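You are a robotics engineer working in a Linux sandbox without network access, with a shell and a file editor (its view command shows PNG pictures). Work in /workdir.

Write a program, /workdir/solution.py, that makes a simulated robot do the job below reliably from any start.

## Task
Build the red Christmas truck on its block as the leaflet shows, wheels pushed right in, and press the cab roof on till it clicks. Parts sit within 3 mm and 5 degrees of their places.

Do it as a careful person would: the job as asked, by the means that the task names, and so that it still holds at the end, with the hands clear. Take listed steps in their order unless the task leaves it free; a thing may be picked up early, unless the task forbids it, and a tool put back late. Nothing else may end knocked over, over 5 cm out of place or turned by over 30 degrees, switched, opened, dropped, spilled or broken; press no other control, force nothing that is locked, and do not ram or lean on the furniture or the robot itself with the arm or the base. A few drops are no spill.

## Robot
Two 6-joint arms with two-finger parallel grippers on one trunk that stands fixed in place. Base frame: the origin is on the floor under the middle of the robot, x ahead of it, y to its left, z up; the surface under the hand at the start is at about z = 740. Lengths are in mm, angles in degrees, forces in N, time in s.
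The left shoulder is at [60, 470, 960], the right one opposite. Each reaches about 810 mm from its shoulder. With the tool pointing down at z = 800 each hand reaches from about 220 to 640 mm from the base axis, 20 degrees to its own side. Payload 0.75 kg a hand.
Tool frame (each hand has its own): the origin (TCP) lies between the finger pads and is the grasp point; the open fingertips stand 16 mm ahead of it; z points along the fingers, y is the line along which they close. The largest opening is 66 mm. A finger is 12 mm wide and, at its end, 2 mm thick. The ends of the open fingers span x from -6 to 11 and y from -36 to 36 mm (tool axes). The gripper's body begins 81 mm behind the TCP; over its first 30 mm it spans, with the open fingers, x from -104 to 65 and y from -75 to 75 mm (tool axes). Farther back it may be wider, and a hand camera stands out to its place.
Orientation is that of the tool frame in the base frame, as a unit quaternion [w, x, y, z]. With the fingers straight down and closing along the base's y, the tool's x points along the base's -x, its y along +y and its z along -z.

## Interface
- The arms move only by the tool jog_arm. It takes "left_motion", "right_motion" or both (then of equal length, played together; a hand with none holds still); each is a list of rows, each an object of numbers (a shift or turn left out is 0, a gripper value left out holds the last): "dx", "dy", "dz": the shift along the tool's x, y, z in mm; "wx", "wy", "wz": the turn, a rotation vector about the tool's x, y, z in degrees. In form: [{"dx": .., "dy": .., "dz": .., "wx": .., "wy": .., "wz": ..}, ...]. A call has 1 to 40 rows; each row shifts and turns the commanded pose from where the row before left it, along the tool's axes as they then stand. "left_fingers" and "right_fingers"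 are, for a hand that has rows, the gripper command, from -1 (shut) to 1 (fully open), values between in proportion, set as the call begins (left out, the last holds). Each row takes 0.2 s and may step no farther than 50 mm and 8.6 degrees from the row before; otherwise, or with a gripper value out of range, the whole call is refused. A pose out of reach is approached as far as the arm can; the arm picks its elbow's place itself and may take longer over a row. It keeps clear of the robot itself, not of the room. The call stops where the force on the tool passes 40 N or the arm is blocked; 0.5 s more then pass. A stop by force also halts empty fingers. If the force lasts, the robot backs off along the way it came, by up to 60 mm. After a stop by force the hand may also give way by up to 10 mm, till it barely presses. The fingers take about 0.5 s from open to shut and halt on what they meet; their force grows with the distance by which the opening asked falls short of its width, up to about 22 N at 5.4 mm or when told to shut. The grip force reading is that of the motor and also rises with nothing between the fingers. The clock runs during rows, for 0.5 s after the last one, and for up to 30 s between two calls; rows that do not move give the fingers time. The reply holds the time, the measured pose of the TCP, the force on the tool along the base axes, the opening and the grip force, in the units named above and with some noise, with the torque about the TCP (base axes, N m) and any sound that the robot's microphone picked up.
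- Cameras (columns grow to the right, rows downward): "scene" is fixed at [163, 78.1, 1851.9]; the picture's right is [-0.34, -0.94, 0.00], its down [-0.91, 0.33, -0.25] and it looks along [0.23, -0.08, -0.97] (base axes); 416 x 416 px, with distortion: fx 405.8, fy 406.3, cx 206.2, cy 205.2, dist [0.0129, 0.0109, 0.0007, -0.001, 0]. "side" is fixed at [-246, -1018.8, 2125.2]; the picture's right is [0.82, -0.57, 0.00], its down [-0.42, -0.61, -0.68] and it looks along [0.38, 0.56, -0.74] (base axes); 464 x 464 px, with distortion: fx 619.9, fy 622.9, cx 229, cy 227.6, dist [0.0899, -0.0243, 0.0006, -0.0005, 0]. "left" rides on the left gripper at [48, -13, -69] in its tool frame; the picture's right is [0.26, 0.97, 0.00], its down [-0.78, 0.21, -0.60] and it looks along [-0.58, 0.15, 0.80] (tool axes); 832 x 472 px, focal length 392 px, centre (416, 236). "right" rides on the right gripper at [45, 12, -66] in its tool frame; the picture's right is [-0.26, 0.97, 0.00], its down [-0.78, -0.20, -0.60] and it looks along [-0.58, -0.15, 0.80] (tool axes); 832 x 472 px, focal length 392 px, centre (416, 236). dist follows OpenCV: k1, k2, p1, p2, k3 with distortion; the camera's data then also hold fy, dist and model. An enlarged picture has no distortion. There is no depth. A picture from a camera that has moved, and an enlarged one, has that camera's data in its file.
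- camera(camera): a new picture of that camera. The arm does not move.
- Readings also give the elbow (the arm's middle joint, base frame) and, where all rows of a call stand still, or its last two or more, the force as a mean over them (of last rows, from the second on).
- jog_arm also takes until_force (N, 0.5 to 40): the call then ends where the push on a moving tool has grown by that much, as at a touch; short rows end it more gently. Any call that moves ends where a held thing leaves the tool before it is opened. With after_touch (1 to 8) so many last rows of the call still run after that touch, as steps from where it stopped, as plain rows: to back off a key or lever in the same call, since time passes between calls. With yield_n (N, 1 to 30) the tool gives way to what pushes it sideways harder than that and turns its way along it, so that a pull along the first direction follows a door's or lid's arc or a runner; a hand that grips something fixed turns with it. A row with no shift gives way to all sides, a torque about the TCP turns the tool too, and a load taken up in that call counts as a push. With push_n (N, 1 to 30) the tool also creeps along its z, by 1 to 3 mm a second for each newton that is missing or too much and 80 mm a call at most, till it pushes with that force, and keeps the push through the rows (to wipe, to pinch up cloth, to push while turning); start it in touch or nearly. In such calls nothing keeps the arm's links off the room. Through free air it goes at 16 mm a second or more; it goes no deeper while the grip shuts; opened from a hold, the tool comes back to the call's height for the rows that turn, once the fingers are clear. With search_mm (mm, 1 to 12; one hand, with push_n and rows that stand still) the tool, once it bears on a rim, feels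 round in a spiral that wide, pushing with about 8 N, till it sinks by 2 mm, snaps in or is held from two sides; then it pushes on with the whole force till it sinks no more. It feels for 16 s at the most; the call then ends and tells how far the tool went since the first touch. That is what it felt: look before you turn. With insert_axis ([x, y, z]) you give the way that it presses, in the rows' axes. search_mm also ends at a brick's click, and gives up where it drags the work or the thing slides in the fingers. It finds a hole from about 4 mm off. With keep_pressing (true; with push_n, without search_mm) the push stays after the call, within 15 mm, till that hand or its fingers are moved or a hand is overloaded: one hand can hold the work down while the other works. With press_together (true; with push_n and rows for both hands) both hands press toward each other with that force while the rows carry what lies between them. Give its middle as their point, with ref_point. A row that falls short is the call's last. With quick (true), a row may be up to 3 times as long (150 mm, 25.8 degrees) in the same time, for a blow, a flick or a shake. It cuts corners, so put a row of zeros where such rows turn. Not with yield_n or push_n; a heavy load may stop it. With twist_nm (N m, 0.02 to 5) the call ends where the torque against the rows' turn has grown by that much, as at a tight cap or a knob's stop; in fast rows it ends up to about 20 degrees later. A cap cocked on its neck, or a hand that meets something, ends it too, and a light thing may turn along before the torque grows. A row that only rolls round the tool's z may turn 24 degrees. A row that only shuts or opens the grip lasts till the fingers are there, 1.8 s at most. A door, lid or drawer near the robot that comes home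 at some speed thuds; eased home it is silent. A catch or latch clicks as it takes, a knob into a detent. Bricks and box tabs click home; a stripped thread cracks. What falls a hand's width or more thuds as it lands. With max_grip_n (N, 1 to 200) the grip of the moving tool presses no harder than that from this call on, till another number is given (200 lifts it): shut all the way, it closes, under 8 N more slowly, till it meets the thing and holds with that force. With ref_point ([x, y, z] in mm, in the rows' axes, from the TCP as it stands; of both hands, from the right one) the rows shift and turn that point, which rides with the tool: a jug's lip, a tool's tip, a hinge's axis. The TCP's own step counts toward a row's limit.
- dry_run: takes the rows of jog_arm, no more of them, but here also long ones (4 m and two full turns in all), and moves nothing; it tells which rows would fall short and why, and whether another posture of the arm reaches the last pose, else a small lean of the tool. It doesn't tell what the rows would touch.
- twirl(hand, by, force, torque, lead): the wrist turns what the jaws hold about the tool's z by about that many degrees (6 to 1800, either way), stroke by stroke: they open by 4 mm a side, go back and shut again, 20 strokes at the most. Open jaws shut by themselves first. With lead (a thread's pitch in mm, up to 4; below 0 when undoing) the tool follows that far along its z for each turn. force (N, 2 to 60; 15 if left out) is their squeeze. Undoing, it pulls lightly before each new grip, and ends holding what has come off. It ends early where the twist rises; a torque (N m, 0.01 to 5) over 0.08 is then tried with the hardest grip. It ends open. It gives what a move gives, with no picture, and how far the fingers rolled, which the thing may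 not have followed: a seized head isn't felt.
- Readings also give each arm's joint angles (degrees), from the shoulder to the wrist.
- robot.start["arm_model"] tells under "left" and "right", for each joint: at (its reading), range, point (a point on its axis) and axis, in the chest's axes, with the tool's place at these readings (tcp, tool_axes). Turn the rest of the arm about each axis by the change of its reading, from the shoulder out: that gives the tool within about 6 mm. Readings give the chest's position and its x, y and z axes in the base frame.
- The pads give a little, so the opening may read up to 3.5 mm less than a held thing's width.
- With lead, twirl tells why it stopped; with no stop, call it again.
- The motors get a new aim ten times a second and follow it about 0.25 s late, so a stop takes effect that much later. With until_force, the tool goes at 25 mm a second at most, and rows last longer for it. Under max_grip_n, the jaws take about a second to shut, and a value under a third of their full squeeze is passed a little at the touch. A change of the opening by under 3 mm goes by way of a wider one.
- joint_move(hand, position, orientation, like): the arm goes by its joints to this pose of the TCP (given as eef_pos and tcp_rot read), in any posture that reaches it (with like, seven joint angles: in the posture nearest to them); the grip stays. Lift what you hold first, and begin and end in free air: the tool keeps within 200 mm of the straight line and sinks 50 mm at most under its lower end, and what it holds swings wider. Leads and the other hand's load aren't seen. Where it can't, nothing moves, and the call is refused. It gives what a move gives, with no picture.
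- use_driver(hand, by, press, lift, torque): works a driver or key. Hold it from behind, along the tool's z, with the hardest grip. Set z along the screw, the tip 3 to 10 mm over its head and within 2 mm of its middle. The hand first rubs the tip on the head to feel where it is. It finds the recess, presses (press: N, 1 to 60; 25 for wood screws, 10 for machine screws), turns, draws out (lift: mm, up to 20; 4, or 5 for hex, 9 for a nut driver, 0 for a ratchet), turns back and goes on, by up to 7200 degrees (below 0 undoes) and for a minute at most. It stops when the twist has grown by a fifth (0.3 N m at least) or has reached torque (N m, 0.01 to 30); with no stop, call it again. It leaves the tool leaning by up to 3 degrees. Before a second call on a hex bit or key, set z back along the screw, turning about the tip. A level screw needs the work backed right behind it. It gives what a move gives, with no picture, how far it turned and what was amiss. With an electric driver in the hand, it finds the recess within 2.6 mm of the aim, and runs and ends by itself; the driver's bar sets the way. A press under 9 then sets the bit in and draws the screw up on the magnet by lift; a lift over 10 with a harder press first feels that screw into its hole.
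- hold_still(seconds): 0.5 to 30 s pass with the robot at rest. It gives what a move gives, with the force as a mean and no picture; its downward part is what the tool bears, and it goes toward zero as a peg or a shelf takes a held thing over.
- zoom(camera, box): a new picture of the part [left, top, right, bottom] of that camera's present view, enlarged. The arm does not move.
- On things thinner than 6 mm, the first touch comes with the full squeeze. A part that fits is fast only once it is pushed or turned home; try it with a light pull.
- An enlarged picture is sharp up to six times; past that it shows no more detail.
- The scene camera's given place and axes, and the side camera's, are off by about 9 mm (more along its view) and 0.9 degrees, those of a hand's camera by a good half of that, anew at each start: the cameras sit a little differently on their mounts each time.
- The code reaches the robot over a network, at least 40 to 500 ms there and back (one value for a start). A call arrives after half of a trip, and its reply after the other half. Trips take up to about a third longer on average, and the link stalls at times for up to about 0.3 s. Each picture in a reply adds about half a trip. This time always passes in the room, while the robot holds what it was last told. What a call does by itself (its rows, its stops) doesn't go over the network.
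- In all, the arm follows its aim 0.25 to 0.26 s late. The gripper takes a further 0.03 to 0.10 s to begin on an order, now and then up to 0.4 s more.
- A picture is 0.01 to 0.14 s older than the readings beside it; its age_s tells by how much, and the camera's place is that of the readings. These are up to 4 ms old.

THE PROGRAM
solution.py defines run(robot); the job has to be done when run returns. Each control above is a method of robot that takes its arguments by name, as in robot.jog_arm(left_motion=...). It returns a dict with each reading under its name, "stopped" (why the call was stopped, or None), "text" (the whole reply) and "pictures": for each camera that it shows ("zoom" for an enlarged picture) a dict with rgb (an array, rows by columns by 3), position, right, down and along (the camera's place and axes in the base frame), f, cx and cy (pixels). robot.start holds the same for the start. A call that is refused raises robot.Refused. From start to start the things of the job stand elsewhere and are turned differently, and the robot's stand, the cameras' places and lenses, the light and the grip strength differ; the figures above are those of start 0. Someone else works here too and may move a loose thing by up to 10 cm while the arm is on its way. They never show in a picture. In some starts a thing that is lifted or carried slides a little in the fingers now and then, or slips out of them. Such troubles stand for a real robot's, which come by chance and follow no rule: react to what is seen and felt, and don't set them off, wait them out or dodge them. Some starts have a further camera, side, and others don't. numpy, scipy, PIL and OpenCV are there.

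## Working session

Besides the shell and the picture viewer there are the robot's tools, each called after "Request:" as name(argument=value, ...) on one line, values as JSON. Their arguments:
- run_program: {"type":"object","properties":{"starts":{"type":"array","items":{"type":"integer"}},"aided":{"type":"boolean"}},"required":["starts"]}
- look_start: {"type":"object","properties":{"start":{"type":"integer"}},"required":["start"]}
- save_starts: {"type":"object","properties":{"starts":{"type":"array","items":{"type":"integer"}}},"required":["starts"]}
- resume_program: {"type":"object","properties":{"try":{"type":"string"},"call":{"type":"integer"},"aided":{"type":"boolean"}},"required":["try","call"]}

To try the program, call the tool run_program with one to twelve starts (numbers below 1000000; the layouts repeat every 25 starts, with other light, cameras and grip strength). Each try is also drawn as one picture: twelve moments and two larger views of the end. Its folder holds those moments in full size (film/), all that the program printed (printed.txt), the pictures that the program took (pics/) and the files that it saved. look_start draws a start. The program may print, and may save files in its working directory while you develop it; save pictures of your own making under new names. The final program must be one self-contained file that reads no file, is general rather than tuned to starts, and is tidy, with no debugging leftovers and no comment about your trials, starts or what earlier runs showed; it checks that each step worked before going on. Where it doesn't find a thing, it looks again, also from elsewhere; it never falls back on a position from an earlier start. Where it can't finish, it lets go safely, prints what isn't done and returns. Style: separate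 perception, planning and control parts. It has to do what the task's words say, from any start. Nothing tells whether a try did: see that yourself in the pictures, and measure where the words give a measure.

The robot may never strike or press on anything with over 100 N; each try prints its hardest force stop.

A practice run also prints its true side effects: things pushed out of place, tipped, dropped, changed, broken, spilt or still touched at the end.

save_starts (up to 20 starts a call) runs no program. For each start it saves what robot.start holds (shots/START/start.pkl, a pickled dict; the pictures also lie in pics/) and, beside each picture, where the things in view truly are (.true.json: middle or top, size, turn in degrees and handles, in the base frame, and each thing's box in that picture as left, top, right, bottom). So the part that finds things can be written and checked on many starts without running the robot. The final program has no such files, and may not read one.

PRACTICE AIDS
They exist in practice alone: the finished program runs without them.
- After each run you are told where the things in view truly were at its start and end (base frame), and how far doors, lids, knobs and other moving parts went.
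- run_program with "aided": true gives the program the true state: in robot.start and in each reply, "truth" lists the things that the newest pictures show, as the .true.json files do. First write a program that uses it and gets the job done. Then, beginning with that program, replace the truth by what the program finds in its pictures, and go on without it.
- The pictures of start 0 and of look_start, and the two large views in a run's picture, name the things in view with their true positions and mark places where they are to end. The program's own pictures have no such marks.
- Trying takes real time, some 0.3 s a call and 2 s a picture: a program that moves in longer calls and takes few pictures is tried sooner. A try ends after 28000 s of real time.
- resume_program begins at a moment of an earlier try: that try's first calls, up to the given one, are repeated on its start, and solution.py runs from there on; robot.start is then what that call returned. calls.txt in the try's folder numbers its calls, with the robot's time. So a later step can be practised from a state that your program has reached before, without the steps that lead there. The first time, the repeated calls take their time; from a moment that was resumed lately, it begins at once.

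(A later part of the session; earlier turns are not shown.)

```bash
cd /workdir && cat src/10_geometry.py src/20_solids.py
```

```text
"""Builds the wooden Christmas truck with two arms.

The file has these parts, in this order: geometry, shapes of the kit, perception, planning,
control, and the job itself. Lengths are in mm and angles in degrees. A pose is a 4 x 4 matrix,
a twist is a shift followed by a rotation vector.
"""
import os

for _name in ("OMP_NUM_THREADS", "OPENBLAS_NUM_THREADS"):
    os.environ.setdefault(_name, "1")

import itertools
import re

import cv2
import numpy as np
from scipy.spatial import ConvexHull
from scipy.spatial.transform import Rotation

cv2.setNumThreads(1)

# ======================================================================================
# Geometry
# ======================================================================================

RAD = np.pi / 180
X, Y, Z = np.eye(3)
norm = np.linalg.norm


def unit(v):
    v = np.asarray(v, float)
    return v / (norm(v, axis=-1, keepdims=True) + 1e-12)


def rot(vector):
    """Rotation matrix of a rotation vector."""
    return cv2.Rodrigues(np.asarray(vector, float) * RAD)[0]


def rotvec(matrix):
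    return Rotation.from_matrix(matrix[..., :3, :3]).as_rotvec(degrees=True)


def pose(position=(0, 0, 0), rotation=None):
    out = np.eye(4)
    out[:3, 3] = position
    if rotation is not None:
        out[:3, :3] = rotation
    return out


def turn(vector):
    return pose(rotation=rot(vector))


def inv(t):
    back = t[:3, :3].T
    return pose(-back @ t[:3, 3], back)


def apply(t, points):
    return np.asarray(points) @ t[:3, :3].T + t[:3, 3]


def twisted(t, twist):
    """The pose shifted and turned along its own axes."""
    return t @ pose(twist[:3], rot(twist[3:]))


def twist_between(a, b):
    step = np.linalg.solve(a, b)
    return np.concatenate([step[..., :3, 3], rotvec(step)], -1)


def gap(a, b):
    """Distance and angle between two poses."""
    twist = twist_between(a, b)
    return norm(twist[:3]), norm(twist[3:])


def blend(a, b, share):
    return twisted(a, twist_between(a, b) * share)


def angle(a, b):
    return np.arccos(np.clip(np.sum(unit(a) * unit(b), -1), -1, 1)) / RAD


def swing(a, b):
    """The smallest rotation that turns direction a into direction b."""
    axis = np.cross(a, b)
    if norm(axis) < 1e-9:
        axis = np.cross(a, X if abs(a[0]) < 0.9 else Y)
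    return rot(unit(axis) * angle(a, b))


def squared_up(matrix):
    u, _, vt = np.linalg.svd(matrix)
    return u @ vt


class Frame:
    """A pose that rides on its parent frame."""

    def __init__(self, local=None, parent=None):
        self.local = np.eye(4) if local is None else local
        self.parent = parent

    @property
    def pose(self):
        return self.local if self.parent is None else self.parent.pose @ self.local

    @pose.setter
    def pose(self, value):
        self.local = value if self.parent is None else inv(self.parent.pose) @ value

    def attach(self, parent):
        where = self.pose
        self.parent = parent
        self.pose = where

    def rides_on(self, other):
        return self is other or (self.parent is not None and self.parent.rides_on(other))


def rot_y(a):
    c, s, o = np.cos(a), np.sin(a), np.zeros_like(a)
    return np.stack([c, o, s, o, o + 1, o, -s, o, c], -1).reshape(np.shape(a) + (3, 3))


def rot_z(a):
    c, s, o = np.cos(a), np.sin(a), np.zeros_like(a)
    return np.stack([c, -s, o, s, c, o, o, o, o + 1], -1).reshape(np.shape(a) + (3, 3))


class Chain:
    """Closed-form kinematics of an arm: waist, shoulder, elbow and a spherical wrist.

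    All joints are at zero when the arm points straight up. The methods take stacks as well.
    """

    def __init__(self, model, chest):
        real = [0, 1, 3, 4, 5, 6]
        point = apply(chest, np.array(model["point"])[real])
        axis = np.array(model["axis"])[real] @ chest[:3, :3].T
        tool = chest @ pose(model["tcp"], squared_up(np.array(model["tool_axes"]).T))
        self.shoulder = point[1]
        self.upper = norm(point[2] - point[1])
        self.fore = norm(point[4] - point[2])
        self.hand = norm(tool[:3, 3] - point[4])
        self.low, self.high = np.full(6, -np.inf), np.full(6, np.inf)
        self.middle = np.zeros(6)
        joints = self.inverse(tool)[0]
        sense = np.sign(np.sum(self.axes(joints)[1] * axis, 1))
        at = np.array(model["at"])[real]
        ends = joints[:, None] + sense[:, None] * (np.array(model["range"])[real] - at[:, None])
        self.low, self.high = ends.min(1), ends.max(1)
        self.middle = ends.mean(1)

    def _links(self, joints):
        q = np.moveaxis(np.asarray(joints, float) * RAD, -1, 0)
        upper = rot_z(q[0]) @ rot_y(q[1])
        fore = upper @ rot_y(q[2]) @ rot_z(q[3])
        hand = fore @ rot_y(q[4]) @ rot_z(q[5])
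        elbow = self.shoulder + self.upper * upper[..., 2]
        wrist = elbow + self.fore * fore[..., 2]
        return upper, fore, hand, elbow, wrist

    def elbow_and_wrist(self, joints):
        return self._links(joints)[3:]

    def forward(self, joints):
        _, _, hand, _, wrist = self._links(joints)
        out = np.zeros(hand.shape[:-2] + (4, 4))
        out[..., :3, :3] = hand
        out[..., :3, 3] = wrist + self.hand * hand[..., 2]
        out[..., 3, 3] = 1
        return out

    def axes(self, joints):
        """A point on each joint's axis, and its direction."""
        upper, fore, hand, elbow, wrist = self._links(joints)
        return (np.array([self.shoulder, self.shoulder, elbow, wrist, wrist, wrist]),
                np.array([Z, upper[:, 1], upper[:, 1], fore[:, 2], fore[:, 1], hand[:, 2]]))

    def jacobian(self, joints):
        """Twist of the tool, in its own axes, for a degree of each joint."""
        tool = self.forward(joints)
        point, axis = self.axes(joints)
        shift = np.cross(axis, tool[:3, 3] - point) * RAD
        return np.hstack([shift @ tool[:3, :3], axis @ tool[:3, :3]]).T

    def inverse(self, tool):
        """Joint angles for a pose, and the degrees that they have to spare."""
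        reach = tool[..., :3, 3] - self.hand * tool[..., :3, 2] - self.shoulder
        flat = np.hypot(reach[..., 0], reach[..., 1])
        cosine = (np.sum(reach ** 2, -1) - self.upper ** 2 - self.fore ** 2) / (
            2 * self.upper * self.fore)
        waist = np.arctan2(reach[..., 1], reach[..., 0])
        elbow = np.arccos(np.clip(cosine, -1, 1))
        lean = np.arctan2(flat, reach[..., 2]) - np.arctan2(
            self.fore * np.sin(elbow), self.upper + self.fore * np.cos(elbow))
        rest = np.swapaxes(rot_z(waist) @ rot_y(lean + elbow), -1, -2) @ tool[..., :3, :3]
        joints = np.stack([waist, lean, elbow, np.arctan2(rest[..., 1, 2], rest[..., 0, 2]),
                           np.arccos(np.clip(rest[..., 2, 2], -1, 1)),
                           np.arctan2(rest[..., 2, 1], -rest[..., 2, 0])], -1) / RAD
        joints = (joints - self.middle + 180) % 360 - 180 + self.middle
        return joints, self.spare(joints)

    def spare(self, joints):
        """The degrees left to the nearest limit, or to a straight elbow or wrist."""
        spare = np.minimum(joints - self.low, self.high - joints).min(-1)
        return np.minimum(spare, np.minimum(joints[..., 2], joints[..., 4]) - 8)


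# ======================================================================================
# Shapes
# ======================================================================================

(UNKNOWN, ROBOT, TABLE, BOARD, WOOD, SLATE, TYRE, HOLE, RED, GREEN, BARK, WHITE, GLASS,
 SHADE) = range(14)
COLOURS = np.array([(125, 125, 125), (35, 35, 37), (135, 146, 156), (160, 122, 84),
                    (208, 172, 120), (74, 73, 77), (58, 58, 60), (22, 18, 17), (176, 52, 52),
                    (50, 98, 62), (92, 56, 36), (205, 203, 203), (160, 180, 190),
                    (85, 50, 22)], np.float32)
EDGE_STEP = 2.0


class Solid:
    """A convex piece: the hull of some corners. A mark is a thin one, painted on a face."""

    def __init__(self, corners, material, face=None):
        hull = ConvexHull(corners)
        self.corners = hull.points[hull.vertices]
        self.material = material
        self.is_mark = face is not None
        _, first = np.unique(np.round(hull.equations, 4) + 0.0, axis=0, return_index=True)
        self.planes = hull.equations[first]
        self.triangles = hull.points[hull.simplices]
        self.triangle_normals = hull.equations[:, :3]
        self.edges = []
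        for i, k in zip(*np.nonzero(hull.neighbors > np.arange(len(hull.neighbors))[:, None])):
            n1, n2 = hull.equations[[i, hull.neighbors[i, k]], :3]
            if n1 @ n2 > 0.99999 or (self.is_mark and max(n1 @ face, n2 @ face) < 0.999):
                continue
            a, b = hull.points[np.delete(hull.simplices[i], k)]
            self.edges.append((a, b, face, face, True) if self.is_mark
                              else (a, b, n1, n2, n1 @ n2 < 0.6))

    def distance(self, points):
        """Signed distance; beside an edge it comes out too small."""
        return (points @ self.planes[:, :3].T + self.planes[:, 3]).max(-1)


def box(centre, size, material, face=None, bevel=0.0):
    signs = np.array(list(itertools.product((-1, 1), repeat=3)))
    half = np.array(size) / 2
    cuts = bevel * (1 - np.eye(3)) if bevel else [0]
    return Solid(np.vstack([centre + signs * (half - cut) for cut in cuts]), material, face)


def lathe(foot, axis, profile, material, face=None, sides=20):
    """A turned piece; the profile lists (height, radius) along the axis."""
    a = np.arange(sides) * 2 * np.pi / sides
    u = np.roll(np.abs(axis), 1)
    ring = np.outer(np.cos(a), u) + np.outer(np.sin(a), np.cross(axis, u))
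    return Solid(np.vstack([foot + axis * h + ring * r for h, r in profile]), material, face)


def spot(centre, face, radius, material=HOLE, height=0.05):
    return lathe(centre, face, [(-0.05, radius), (height, radius)], material, face)


def patch(centre, face, size, material=HOLE):
    return box(centre, np.array(size) + 0.1 * np.abs(face), material, face)


class Shape:
    """A union of solids, with points sampled along its edges and over its surface."""

    def __init__(self, solids):
        self.solids = solids
        self.bulk = [solid for solid in solids if not solid.is_mark]
        self.lows = np.array([solid.corners.min(0) for solid in solids])
        self.highs = np.array([solid.corners.max(0) for solid in solids])
        self.low, self.high = self.lows.min(0), self.highs.max(0)
        self.middle = (self.low + self.high) / 2
        self.radius = norm(self.high - self.low) / 2
        self.corners = np.vstack([solid.corners for solid in self.bulk])
        self._edges = None
        self._skins = {}

    def distance(self, points, but=None):
        out = np.full(len(points), np.inf)
        for solid in self.bulk:
            if solid is not but:
                out = np.minimum(out, solid.distance(points))
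        return out

    @property
    def edges(self):
        """Rows of point, tangent, the normals of the two faces, sharpness and length."""
        if self._edges is None:
            self._edges = np.vstack([self._open_edges(solid) for solid in self.solids])
        return self._edges

    def keep_edges(self, which):
        self._edges = self.edges[which]

    def _open_edges(self, solid):
        rows = []
        for a, b, n1, n2, sharp in solid.edges:
            length = norm(b - a)
            count = max(1, round(length / EDGE_STEP + 0.13))
            points = a + np.outer((np.arange(count) + 0.5) / count, b - a)
            rest = np.concatenate([(b - a) / length, n1, n2, (sharp, length / count)])
            rows.append(np.hstack([points, np.tile(rest, (count, 1))]))
        rows = np.vstack(rows)
        if solid.is_mark:
            return rows
        point, n1, n2 = rows[:, :3], rows[:, 6:9].copy(), rows[:, 9:12].copy()
        keep = self.distance(point, solid) > -0.1
        for own, other, columns in ((n1, n2, slice(6, 9)), (n2, n1, slice(9, 12))):
            inward = unit(own * np.sum(own * other, 1, keepdims=True) - other)
            buried = self.distance(point + 0.1 * own + 0.3 * inward, solid) < 0
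            crease = self.distance(point + 0.3 * own + 0.6 * other, solid) < 0
            keep &= ~buried | crease
            rows[buried, columns] = other[buried]
        return rows[keep]

    def skin(self, step):
        """Points about a step apart on the surface, with their normals and materials."""
        if step not in self._skins:
            random, rows = np.random.default_rng(0), []
            for solid in self.bulk:
                a, b, c = solid.triangles.transpose(1, 0, 2)
                area = norm(np.cross(b - a, c - a), axis=1) / 2
                pick = random.choice(len(area), int(5 * area.sum() / step ** 2) + 1,
                                     p=area / area.sum())
                points = np.einsum("nk,nkd->nd", random.dirichlet(np.ones(3), len(pick)),
                                   solid.triangles[pick])
                normals = solid.triangle_normals[pick]
                bare = self.distance(points + 0.2 * normals, solid) > 0
                rows.append(np.c_[points, normals, np.full(len(pick), solid.material)][bare])
            rows = np.vstack(rows)
            cells = np.floor((rows[:, :3] + 0.71 * step * rows[:, 3:6]) / step).astype(int)
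            rows = rows[np.unique(cells @ (1, 1000, 1000000), return_index=True)[1]]
            for solid in self.solids:
                if solid.is_mark:
                    rows[solid.distance(rows[:, :3]) < 0.01, 6] = solid.material
            self._skins[step] = rows[:, :3], rows[:, 3:6], rows[:, 6].astype(int)
        return self._skins[step]

    def cast(self, origin, rays):
        """For each ray from the origin: how far it runs, and the material and normal met."""
        depth = np.full(len(rays), np.inf)
        material, normal = np.zeros(len(rays), int), np.zeros((len(rays), 3))
        slope = 1 / np.where(np.abs(rays) < 1e-9, 1e-9, rays)
        near, far = 0, np.inf
        for k in range(3):
            a = np.outer(self.lows[:, k] - origin[k], slope[:, k])
            b = np.outer(self.highs[:, k] - origin[k], slope[:, k])
            near, far = np.maximum(near, np.minimum(a, b)), np.minimum(far, np.maximum(a, b))
        for solid, entry, crossing in zip(self.solids, near, near <= far):
            which = np.flatnonzero(crossing & (entry < depth))
            if not len(which):
                continue
            rate = rays[which] @ solid.planes[:, :3].T
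            rate[rate == 0] = 1e-12
            reach = -(solid.planes[:, :3] @ origin + solid.planes[:, 3]) / rate
            entering = np.where(rate < 0, reach, -np.inf)
            face = entering.argmax(1)
            enter = entering[np.arange(len(which)), face]
            leave = np.where(rate > 0, reach, np.inf).min(1)
            hit = (enter > 0) & (enter <= leave) & (enter < depth[which])
            which = which[hit]
            depth[which], material[which] = enter[hit], solid.material
            normal[which] = solid.planes[face[hit], :3]
        return depth, material, normal


class Body(Frame):
    def __init__(self, name, shape, local=None, parent=None):
        super().__init__(local, parent)
        self.name = name
        self.shape = shape

    @property
    def middle(self):
        return apply(self.pose, self.shape.middle)


def cast(bodies, origin, rays):
    """Depth, material, normal and index of the body that each unit ray meets first."""
    depth = np.full(len(rays), 1e4)
    material, normal = np.zeros(len(rays), int), np.tile(Z, (len(rays), 1))
    owner = np.full(len(rays), -1)
    for index, body in enumerate(bodies):
        where = body.pose
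        offset = apply(where, body.shape.middle) - origin
        outside = offset @ offset - body.shape.radius ** 2
        which = np.flatnonzero(rays @ offset > (np.sqrt(outside) if outside > 0 else -np.inf))
        if len(which):
            d, m, n = body.shape.cast(apply(inv(where), origin), rays[which] @ where[:3, :3])
            hit = d < depth[which]
            which = which[hit]
            depth[which], material[which], owner[which] = d[hit], m[hit], index
            normal[which] = n[hit] @ where[:3, :3].T
    return depth, material, normal, owner
```

```bash
cd /workdir && cat src/25_kit.py src/26_bench.py src/28_kinds.py
```

```text
# The kit. All poses are given in the frame of the board: its origin is the middle of the
# board's top, x runs from the truck's nose to its tail. A part's own origin is the middle of the
# face with which it sits on the truck, and its axes are those of the truck.

def board_shape(length=349.6, width=609.6, thick=8.5, chock=(6.7, 19.7, 6), chock_y=135, cup=(39.6, 39.6, 8.9), cup_at=(130, 265), bar=(107.6, 19.6, 17.9), bar_at=(100, 195), bar_r=4.1, fence=(39.6, 7.8, 21.8), fence_at=(-143.5, 137.5, 47, -5), rack=(21.7, 67.6, 11.9), slot=(8, 58.2, 0)):
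    solids = [box((0, 0, -thick / 2), (length, width, thick), BOARD),
              box((0, 0, 8), (200, 60, 16), SHADE)]
    for side in (1, -1):
        solids += [box((x, side * chock_y, chock[2] / 2), chock, WOOD) for x in (-155, -115, -75, -35)]
        solids += [box((cup_at[0], side * cup_at[1], cup[2] / 2), cup, WOOD),
                   box((bar_at[0], side * bar_at[1], bar[2] / 2), bar, WOOD),
                   box((fence_at[3], side * fence_at[2], fence[2] / 2), fence, WOOD)]
        solids += [spot((bar_at[0] + x, side * bar_at[1], bar[2]), Z, bar_r, SHADE) for x in (-42, 42)]
    solids += [box((x, 0, fence[2] / 2), (fence[1], fence[0], fence[2]), WOOD) for x in fence_at[:2]]
    for x, y in ((-25, 245), (45, 260)):
        solids += [box((x, y, rack[2] / 2), rack, WOOD), patch((x, y, rack[2]), Z, slot, SHADE)]
    return Shape(solids)


def peg(x, y, z, radius, height):
    return lathe((x, y, z), Z, [(0, radius), (height - 1, radius), (height, radius - 1)], WOOD,
                 sides=16)


def chassis_shape(size=(263.8, 84, 19.8), bumper_at=(-135, 0, -11.5), bumper=(5.6, 83.8, 12.5), big=(3.95, 12.1), small=(2.95, 12.1), hood=(-100, -64), cab=(-17, 22), bed=(30, 114, 35), tree=(46, 98, 11.7), axle=(-82, 72, -9, 4.2), front=(-122, 7, 47.1), rear=(122, 7, 55)):
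    solids = [box((0, 0, -size[2] / 2), size, SLATE), box(bumper_at, bumper, WHITE, bevel=1.2),
              patch((front[0], 0, 0), Z, (*front[1:], 0)), patch((rear[0], 0, 0), Z, (*rear[1:], 0))]
    solids += [peg(x, 0, 0, *big) for x in hood]
    solids += [spot((x, 0, 0), Z, tree[2], TYRE) for x in tree[:2]]
    for side in (1, -1):
        solids += [peg(cab[0], side * cab[1], 0, *big)]
        solids += [peg(x, side * bed[2], 0, *small) for x in bed[:2]]
        solids += [spot((x, side * size[1] / 2, axle[2]), side * Y, axle[3]) for x in axle[:2]]
    return Shape(solids)


def wheel_shape(r=23, w=14, c=(2, 2), axle=(3.9, 22), hub=(15, 8.3), hub_h=(0.3, 0.8)):
    return Shape([lathe((0, 0, 0), -Y, [(0, r - c[1]), (c[0], r), (w - c[0], r), (w, r - c[1])], TYRE, sides=32),
                  lathe((0, 0, 0), Y, [(0, axle[0]), (axle[1] - 1, axle[0]), (axle[1], axle[0] - 1)], WOOD, sides=16),
                  spot((0, -w, 0), -Y, hub[0], WHITE, hub_h[0]), spot((0, -w, 0), -Y, hub[1], RED, hub_h[1])])


def fender(near, far, outer=33, inner=28, drop=10, end=65):
    a = np.linspace(-end, end, 11) * RAD
    return [Solid([(r * np.sin(b), y, r * np.cos(b) - drop) for b in pair for y in (near, far)
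                   for r in (inner, outer)], RED) for pair in zip(a, a[1:])]


def hood_shape(length=69.7, half=24.9, wall=24, top=37.5, out=57.9, arch=(34, 28, 10, 66.7)):
    a = np.linspace(0, np.pi, 19)
    section = [(half, 0), (-half, 0), *zip(half * np.cos(a), wall + (top - wall) * np.sin(a))]
    return Shape([Solid([(x, y, z) for x in (-length / 2, length / 2) for y, z in section], RED)]
                 + fender(half, out, *arch) + fender(-half, -out, *arch))


def cab_shape(size=(56, 84, 72), bevel=1.5, knob=(4, 8), pane=(54.5, 24, 68, 40), pane_x=0):
    return Shape([box((0, 0, size[2] / 2), size, RED, bevel=bevel), peg(0, 0, size[2], *knob),
                  patch((-size[0] / 2, 0, pane[0]), -X, (0, pane[2], pane[1]), GLASS)]
                 + [patch((pane_x, side * size[1] / 2, pane[0]), side * Y, (pane[3], 0, pane[1]), GLASS)
                    for side in (1, -1)])


def roof_shape(size=(57.4, 87.4, 14), bevel=1.8):
    return Shape([box((0, 0, size[2] / 2), size, WHITE, bevel=bevel)])


def grille_shape(size=(5.8, 45.6, 43.9), pitch=6.4, bar=(25, 3, 30)):
    return Shape([box((0, 0, size[2] / 2), size, WHITE)]
                 + [patch((-size[0] / 2, pitch * (k - 2.5), bar[0]), -X, (0, *bar[1:]), TYRE) for k in range(6)])


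def tailgate_shape(size=(5.8, 53.6, 43.9), bar=(22, 46, 4)):
    return Shape([box((0, 0, size[2] / 2), size, RED), patch((-size[0] / 2, 0, bar[0]), -X, (0, *bar[1:]), WHITE)])


def bed_side_shape(size=(115.8, 13.8, 34), out=22.9, arch=(34, 28, 10, 66.7), hole=(42, 3.5)):
    return Shape([box((0, 0, size[2] / 2), size, RED)] + fender(-size[1] / 2, -out, *arch)
                 + [spot((x, 0, size[2]), Z, hole[1]) for x in (-hole[0], hole[0])])


def rail_shape(post=(9.6, 11.6, 31.7), at=42, pin=(3, 12), slat=(111.6, 5.8, 9.8), heights=(9, 24)):
    solids = [box((0, 0, z), slat, WOOD) for z in heights]
    for x in (-at, at):
        solids += [box((x, 0, post[2] / 2), post, WOOD),
                   lathe((x, 0, 0), -Z, [(0, pin[0]), (pin[1] - 1, pin[0]), (pin[1], pin[0] - 1)], WOOD, sides=12)]
    return Shape(solids)


def tree_shape(trunk=10.8, t1=(24, 19, 32, 19, 50, 9.2), t2=(46, 16.5, 54, 16.5, 72, 7.4), t3=(68.5, 12.5, 79, 12.5, 100, 2)):
    return Shape([lathe((0, 0, 0), Z, [(0, trunk), (t1[0], trunk)], BARK)]
                 + [lathe((0, 0, 0), Z, np.reshape(t, (3, 2)), GREEN) for t in (t1, t2, t3)])


def finger_corners(side, levels):
    return [(x, side * y, z) for z, xs, ys in levels for x in xs for y in ys]


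def finger_shape(side, margin=0.0):
    """One finger in tool axes, shut. It is a wedge whose inner face leans in towards the tip."""
    m = margin
    wedge = [(16 + m, (-1.1 - m, 8.9 + m), (-m, 1.6 + m)), (-45, (-22.8 - m, 20.8 + m), (5.9 - m, 28.8 + m))]
    root = [wedge[1], (-53, (-29, 26), (6, 32)), (-62, (-29, 26), (6, 33)), (-81, (-23, 19), (8, 33))]
    return Shape([Solid(finger_corners(side, levels), ROBOT) for levels in (wedge, root)])


def gripper_shape(camera_y):
    """The gripper behind its fingers: bar, motor, wrist and the two cameras."""
    bracket = [(x, y, z) for y in (-24, 24)
               for x, z in ((-34, -118), (-34, -139), (-70, -143), (-108, -121), (-100, -99))]
    return Shape([box((-2.5, 0, -91), (45, 152, 24), ROBOT), box((1, 0, -102), (72, 40, 4), ROBOT),
                  box((-8, 0, -120), (54, 50, 36), ROBOT), Solid(bracket, ROBOT),
                  box((35, camera_y, -89), (34, 10, 10), ROBOT),
                  box((54, camera_y, -79), (24, 24, 26), ROBOT, bevel=5),
                  lathe((0, 0, 0), -Z, [(138, 25), (148, 36), (235, 38)], ROBOT, sides=10)])


def link_shape(length, radius):
    return Shape([lathe((0, 0, 0), Z, [(-radius, radius), (length, radius)], ROBOT, sides=8)])


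def table_shape():
    return Shape([box((184, 120, -19), (800, 1200, 20), TABLE)])


def divider_shape():
    return Shape([box((0, 0, 26.5), (210, 6, 53), WOOD), box((0, 0, 6), (100, 30, 12), UNKNOWN)])


def leaflet_shape():
    return Shape([Solid([(x, y, z) for y in (-210, 210) for x, z in ((-95, 0), (95, 0), (0, 281))],
                        WHITE)])


PAD = np.array([3.9, 0, 13])
WIDEST = 66.0
DECK = 36.0
LEANS = tuple(range(-70, 71, 10))
FINE_LEANS = tuple(range(-65, 66, 5))
ALL_ROUND = tuple(range(-180, 180, 15))
SKEWS, ASKEW = (-5, 0, 5), (0, -10, 10, -20, 20)


def pinches(points, closing, width, leans=LEANS, skews=(0,), cost=0.0, up=Z, depth=0.0):
    """Ways to grip across `closing` at these points: (tool pose in the part, width, cost).

    The tool comes from `up`, leans about the closing line and is skewed out of square with it.
    The point lies `depth` behind the pads.
    """
    out = []
    for point, lean, skew, side in itertools.product(points, leans, skews, (1, -1)):
        z = rot(lean * closing) @ -up
        tool = pose(point, np.stack([np.cross(side * closing, z), side * closing, z], 1))
        out.append((tool @ turn(skew * X) @ pose(depth * Z - PAD), width, cost + 0.25 * abs(skew)))
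    return out


class Kind:
    """One sort of part: its shape, the turns that leave it the same, its grips and its rests.

    `grips` has a row for each way to hold it and a column for each of those turns. A thin part
    squares itself up between the pads, so `takes` adds columns in which it is taken askew. A
    rest is the part's own direction that points up, with a cost for putting it down like that.
    `button` is where a fingertip may press it home.
    """

    def __init__(self, name, shape, axis, folds, grips, rests, button, askew=(0,)):
        self.name, self.shape, self.axis, self.rests, self.button = name, shape, axis, rests, button
        self.is_round = folds > 2
        self.guides = ([shape.high * axis] if axis is Y else
                       [(0.7 * x, 0.5 * y, shape.low[2]) for x, y, _ in (shape.low, shape.high)])
        self.twins = np.array([turn(axis * 360 * k / folds) for k in range(folds)])
        tools, self.widths, self.costs = (np.array(column) for column in zip(*grips))
        self.grips = self.twins @ tools[:, None]
        self.takes = np.hstack([self.grips @ pose(PAD, rot(skew * X)) @ pose(-PAD) for skew in askew])
        self.take_costs = np.repeat(0.4 * np.abs(askew), folds)


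def wheel_kind():
    grips = pinches([(0, -8.5, 0)], X, 46, leans=range(-90, 91, 10), depth=3)
    grips = [(tool, width, 4 * abs(tool[1, 2] - 0.4)) for tool, width, _ in grips]
    return Kind("wheel", wheel_shape(), Y, 24, grips, [(Z, 2), (Y, 0)], (0, -15, 0))


def hood_kind():
    grips = (pinches([(-28, 0, 19)], Y, 50, cost=1)
             + pinches([(0, 0, 27.5)], Y, 49, leans=(-10, 0, 10), cost=8))
    return Kind("hood", hood_shape(), Z, 2, grips, [(Z, 0)], (0, 0, 37.5), (0, -10, 10))


def cab_kind():
    grips = (pinches([(0, 0, 55)], X, 56, leans=ALL_ROUND)
             + pinches([(0, y, 55) for y in (-22, 22)], X, 56, cost=3))
    return Kind("cab", cab_shape(), Z, 1, grips, [(Z, 0)], (0, 0, 80), (0, -10, 10))


def roof_kind():
    grips = (pinches([(0, 0, 8)], X, 57.4, leans=ALL_ROUND)
             + pinches([(0, 25, 8)], X, 57.4, cost=3))
    return Kind("roof", roof_shape(), Z, 2, grips, [(Z, 0)], (0, 0, 14))


def plate_kind(name, shape):
    half, top = shape.high[1:]
    corners = [(0, y, top - 5) for y in (7 - half, 0, half - 7)]
    grips = (pinches(corners, X, 5.8, leans=FINE_LEANS, skews=SKEWS)
             + pinches([(0, 0, top - 6)], Y, 2 * half, skews=(-10, 0, 10), cost=1))
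    return Kind(name, shape, Z, 1, grips, [(X, 0), (-X, 0), (Z, 2)], (0, 0, top))


def bed_side_kind():
    grips = pinches([(0, -15, 5)], X, 62.5, leans=range(20, 71, 10), cost=8)
    for x in (-50, -38, 0, 38, 50):
        grips += pinches([(x, 0, 26 if x else 30)], Y, 13.8, leans=FINE_LEANS, skews=SKEWS,
                         cost=(x / 45) ** 2)
    return Kind("bed side", bed_side_shape(), Z, 1, grips, [(Z, 0)], (0, 0, 34), ASKEW)


def rail_kind():
    grips = (pinches([(42, 3, 31)], X, 9.6, leans=range(-70, -19, 10), cost=8)
             + pinches([(42, -3, 31)], X, 9.6, leans=range(20, 71, 10), cost=8)
             + pinches([(42, 0, 25)], Y, 11.6, leans=FINE_LEANS, skews=SKEWS, cost=1))
    for x in (0, 26):
        grips += pinches([(x, 0, 24)], Y, 5.8, leans=FINE_LEANS, skews=SKEWS, cost=x / 50)
    return Kind("stake rail", rail_shape(), Z, 2, grips, [(Z, 2), (Y, 0)], (0, 0, 29), ASKEW)


def tree_kind():
    grips = (pinches([(0, 0, 50)], X, 33, leans=range(0, 121, 10), depth=5)
             + pinches([(0, 0, 74)], X, 25, leans=range(0, 121, 10), depth=5, cost=1))
    return Kind("tree", tree_shape(), Z, 24, grips, [(Z, 0)], None)


KINDS = (WHEEL, CAB, HOOD, ROOF, GRILLE, BED_SIDE, TAILGATE, TREE, RAIL) = (
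    wheel_kind(), cab_kind(), hood_kind(), roof_kind(), plate_kind("grille", grille_shape()),
    bed_side_kind(), plate_kind("tailgate", tailgate_shape()), tree_kind(), rail_kind())
PRESS_FORCES = {WHEEL: 6, ROOF: 14}
FRONT_FENCE = (-145.5, 0, 13)


class Seat(Frame):
    """A part's place on the truck. The part goes in along `way`, guided for the last `depth`."""

    def __init__(self, name, kind, local, chassis, depth, on=None):
        super().__init__(local, chassis)
        self.name, self.kind, self.depth, self.on = name, kind, depth, on
        self.on_host = None if on is None else inv(on.local) @ local
        self.part, self.is_done, self.presses = None, False, 0

    @property
    def way(self):
        return self.pose[:3, :3] @ (Y if self.kind is WHEEL else -Z)

    def expect_sliding(self):
        """The part has been let go or pressed, so it may be anywhere between where it was and home."""
        part, (proud, _, turned) = self.part, self.misfit(self.part.pose)
        part.pose = pose(0.7 * proud * self.way) @ part.pose
        slide = np.r_[self.way @ part.pose[:3, :3], 0, 0, 0] * (0.8 + 0.4 * abs(proud))
        part.spread = part.spread + np.outer(slide, slide)
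        part.loosen(0.6, 0.3, 1 + 0.7 * turned, 1)

    def misfit(self, where):
        """For a part at this pose: how far it stands proud, how far aside, and how far turned."""
        local, middle = inv(self.pose) @ where, self.kind.shape.middle
        offset = apply(where, middle) - apply(self.pose, middle)
        if self.kind.is_round:
            turned = angle(local[:3, :3] @ self.kind.axis, self.kind.axis)
        else:
            turned = norm(rotvec(local @ self.kind.twins), axis=1).min()
        return -offset @ self.way, norm(np.cross(offset, self.way)), turned


def truck_seats(chassis):
    """The seats in the order of the leaflet."""
    sides = (("left", 1, rot(180 * Z)), ("right", -1, np.eye(3)))
    wheels = [Seat(f"{end} {name} wheel", WHEEL, pose((x, 42 * sign, -9), facing), chassis, 22)
              for name, sign, facing in sides for end, x in (("front", -82), ("rear", 72))]
    cab = Seat("cab", CAB, pose((-17, 0, 0)), chassis, 12)
    beds = [Seat(f"{name} bed side", BED_SIDE, pose((72, 35 * sign, 0), facing), chassis, 12)
            for name, sign, facing in sides]
    return [*wheels, cab, Seat("hood", HOOD, pose((-82, 0, 0)), chassis, 12),
            Seat("roof", ROOF, pose((-17, 0, 72)), chassis, 8, on=cab),
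            Seat("grille", GRILLE, pose((-122, 0, -12)), chassis, 12), *beds,
            Seat("tailgate", TAILGATE, pose((122, 0, -12)), chassis, 12),
            Seat("rear tree", TREE, pose((98, 0, -12)), chassis, 12),
            Seat("front tree", TREE, pose((46, 0, -12)), chassis, 12),
            *[Seat(f"{name} stake rail", RAIL, bed.local @ pose(34 * Z), chassis, 12, on=bed)
              for (name, _, _), bed in zip(sides, beds)]]
```

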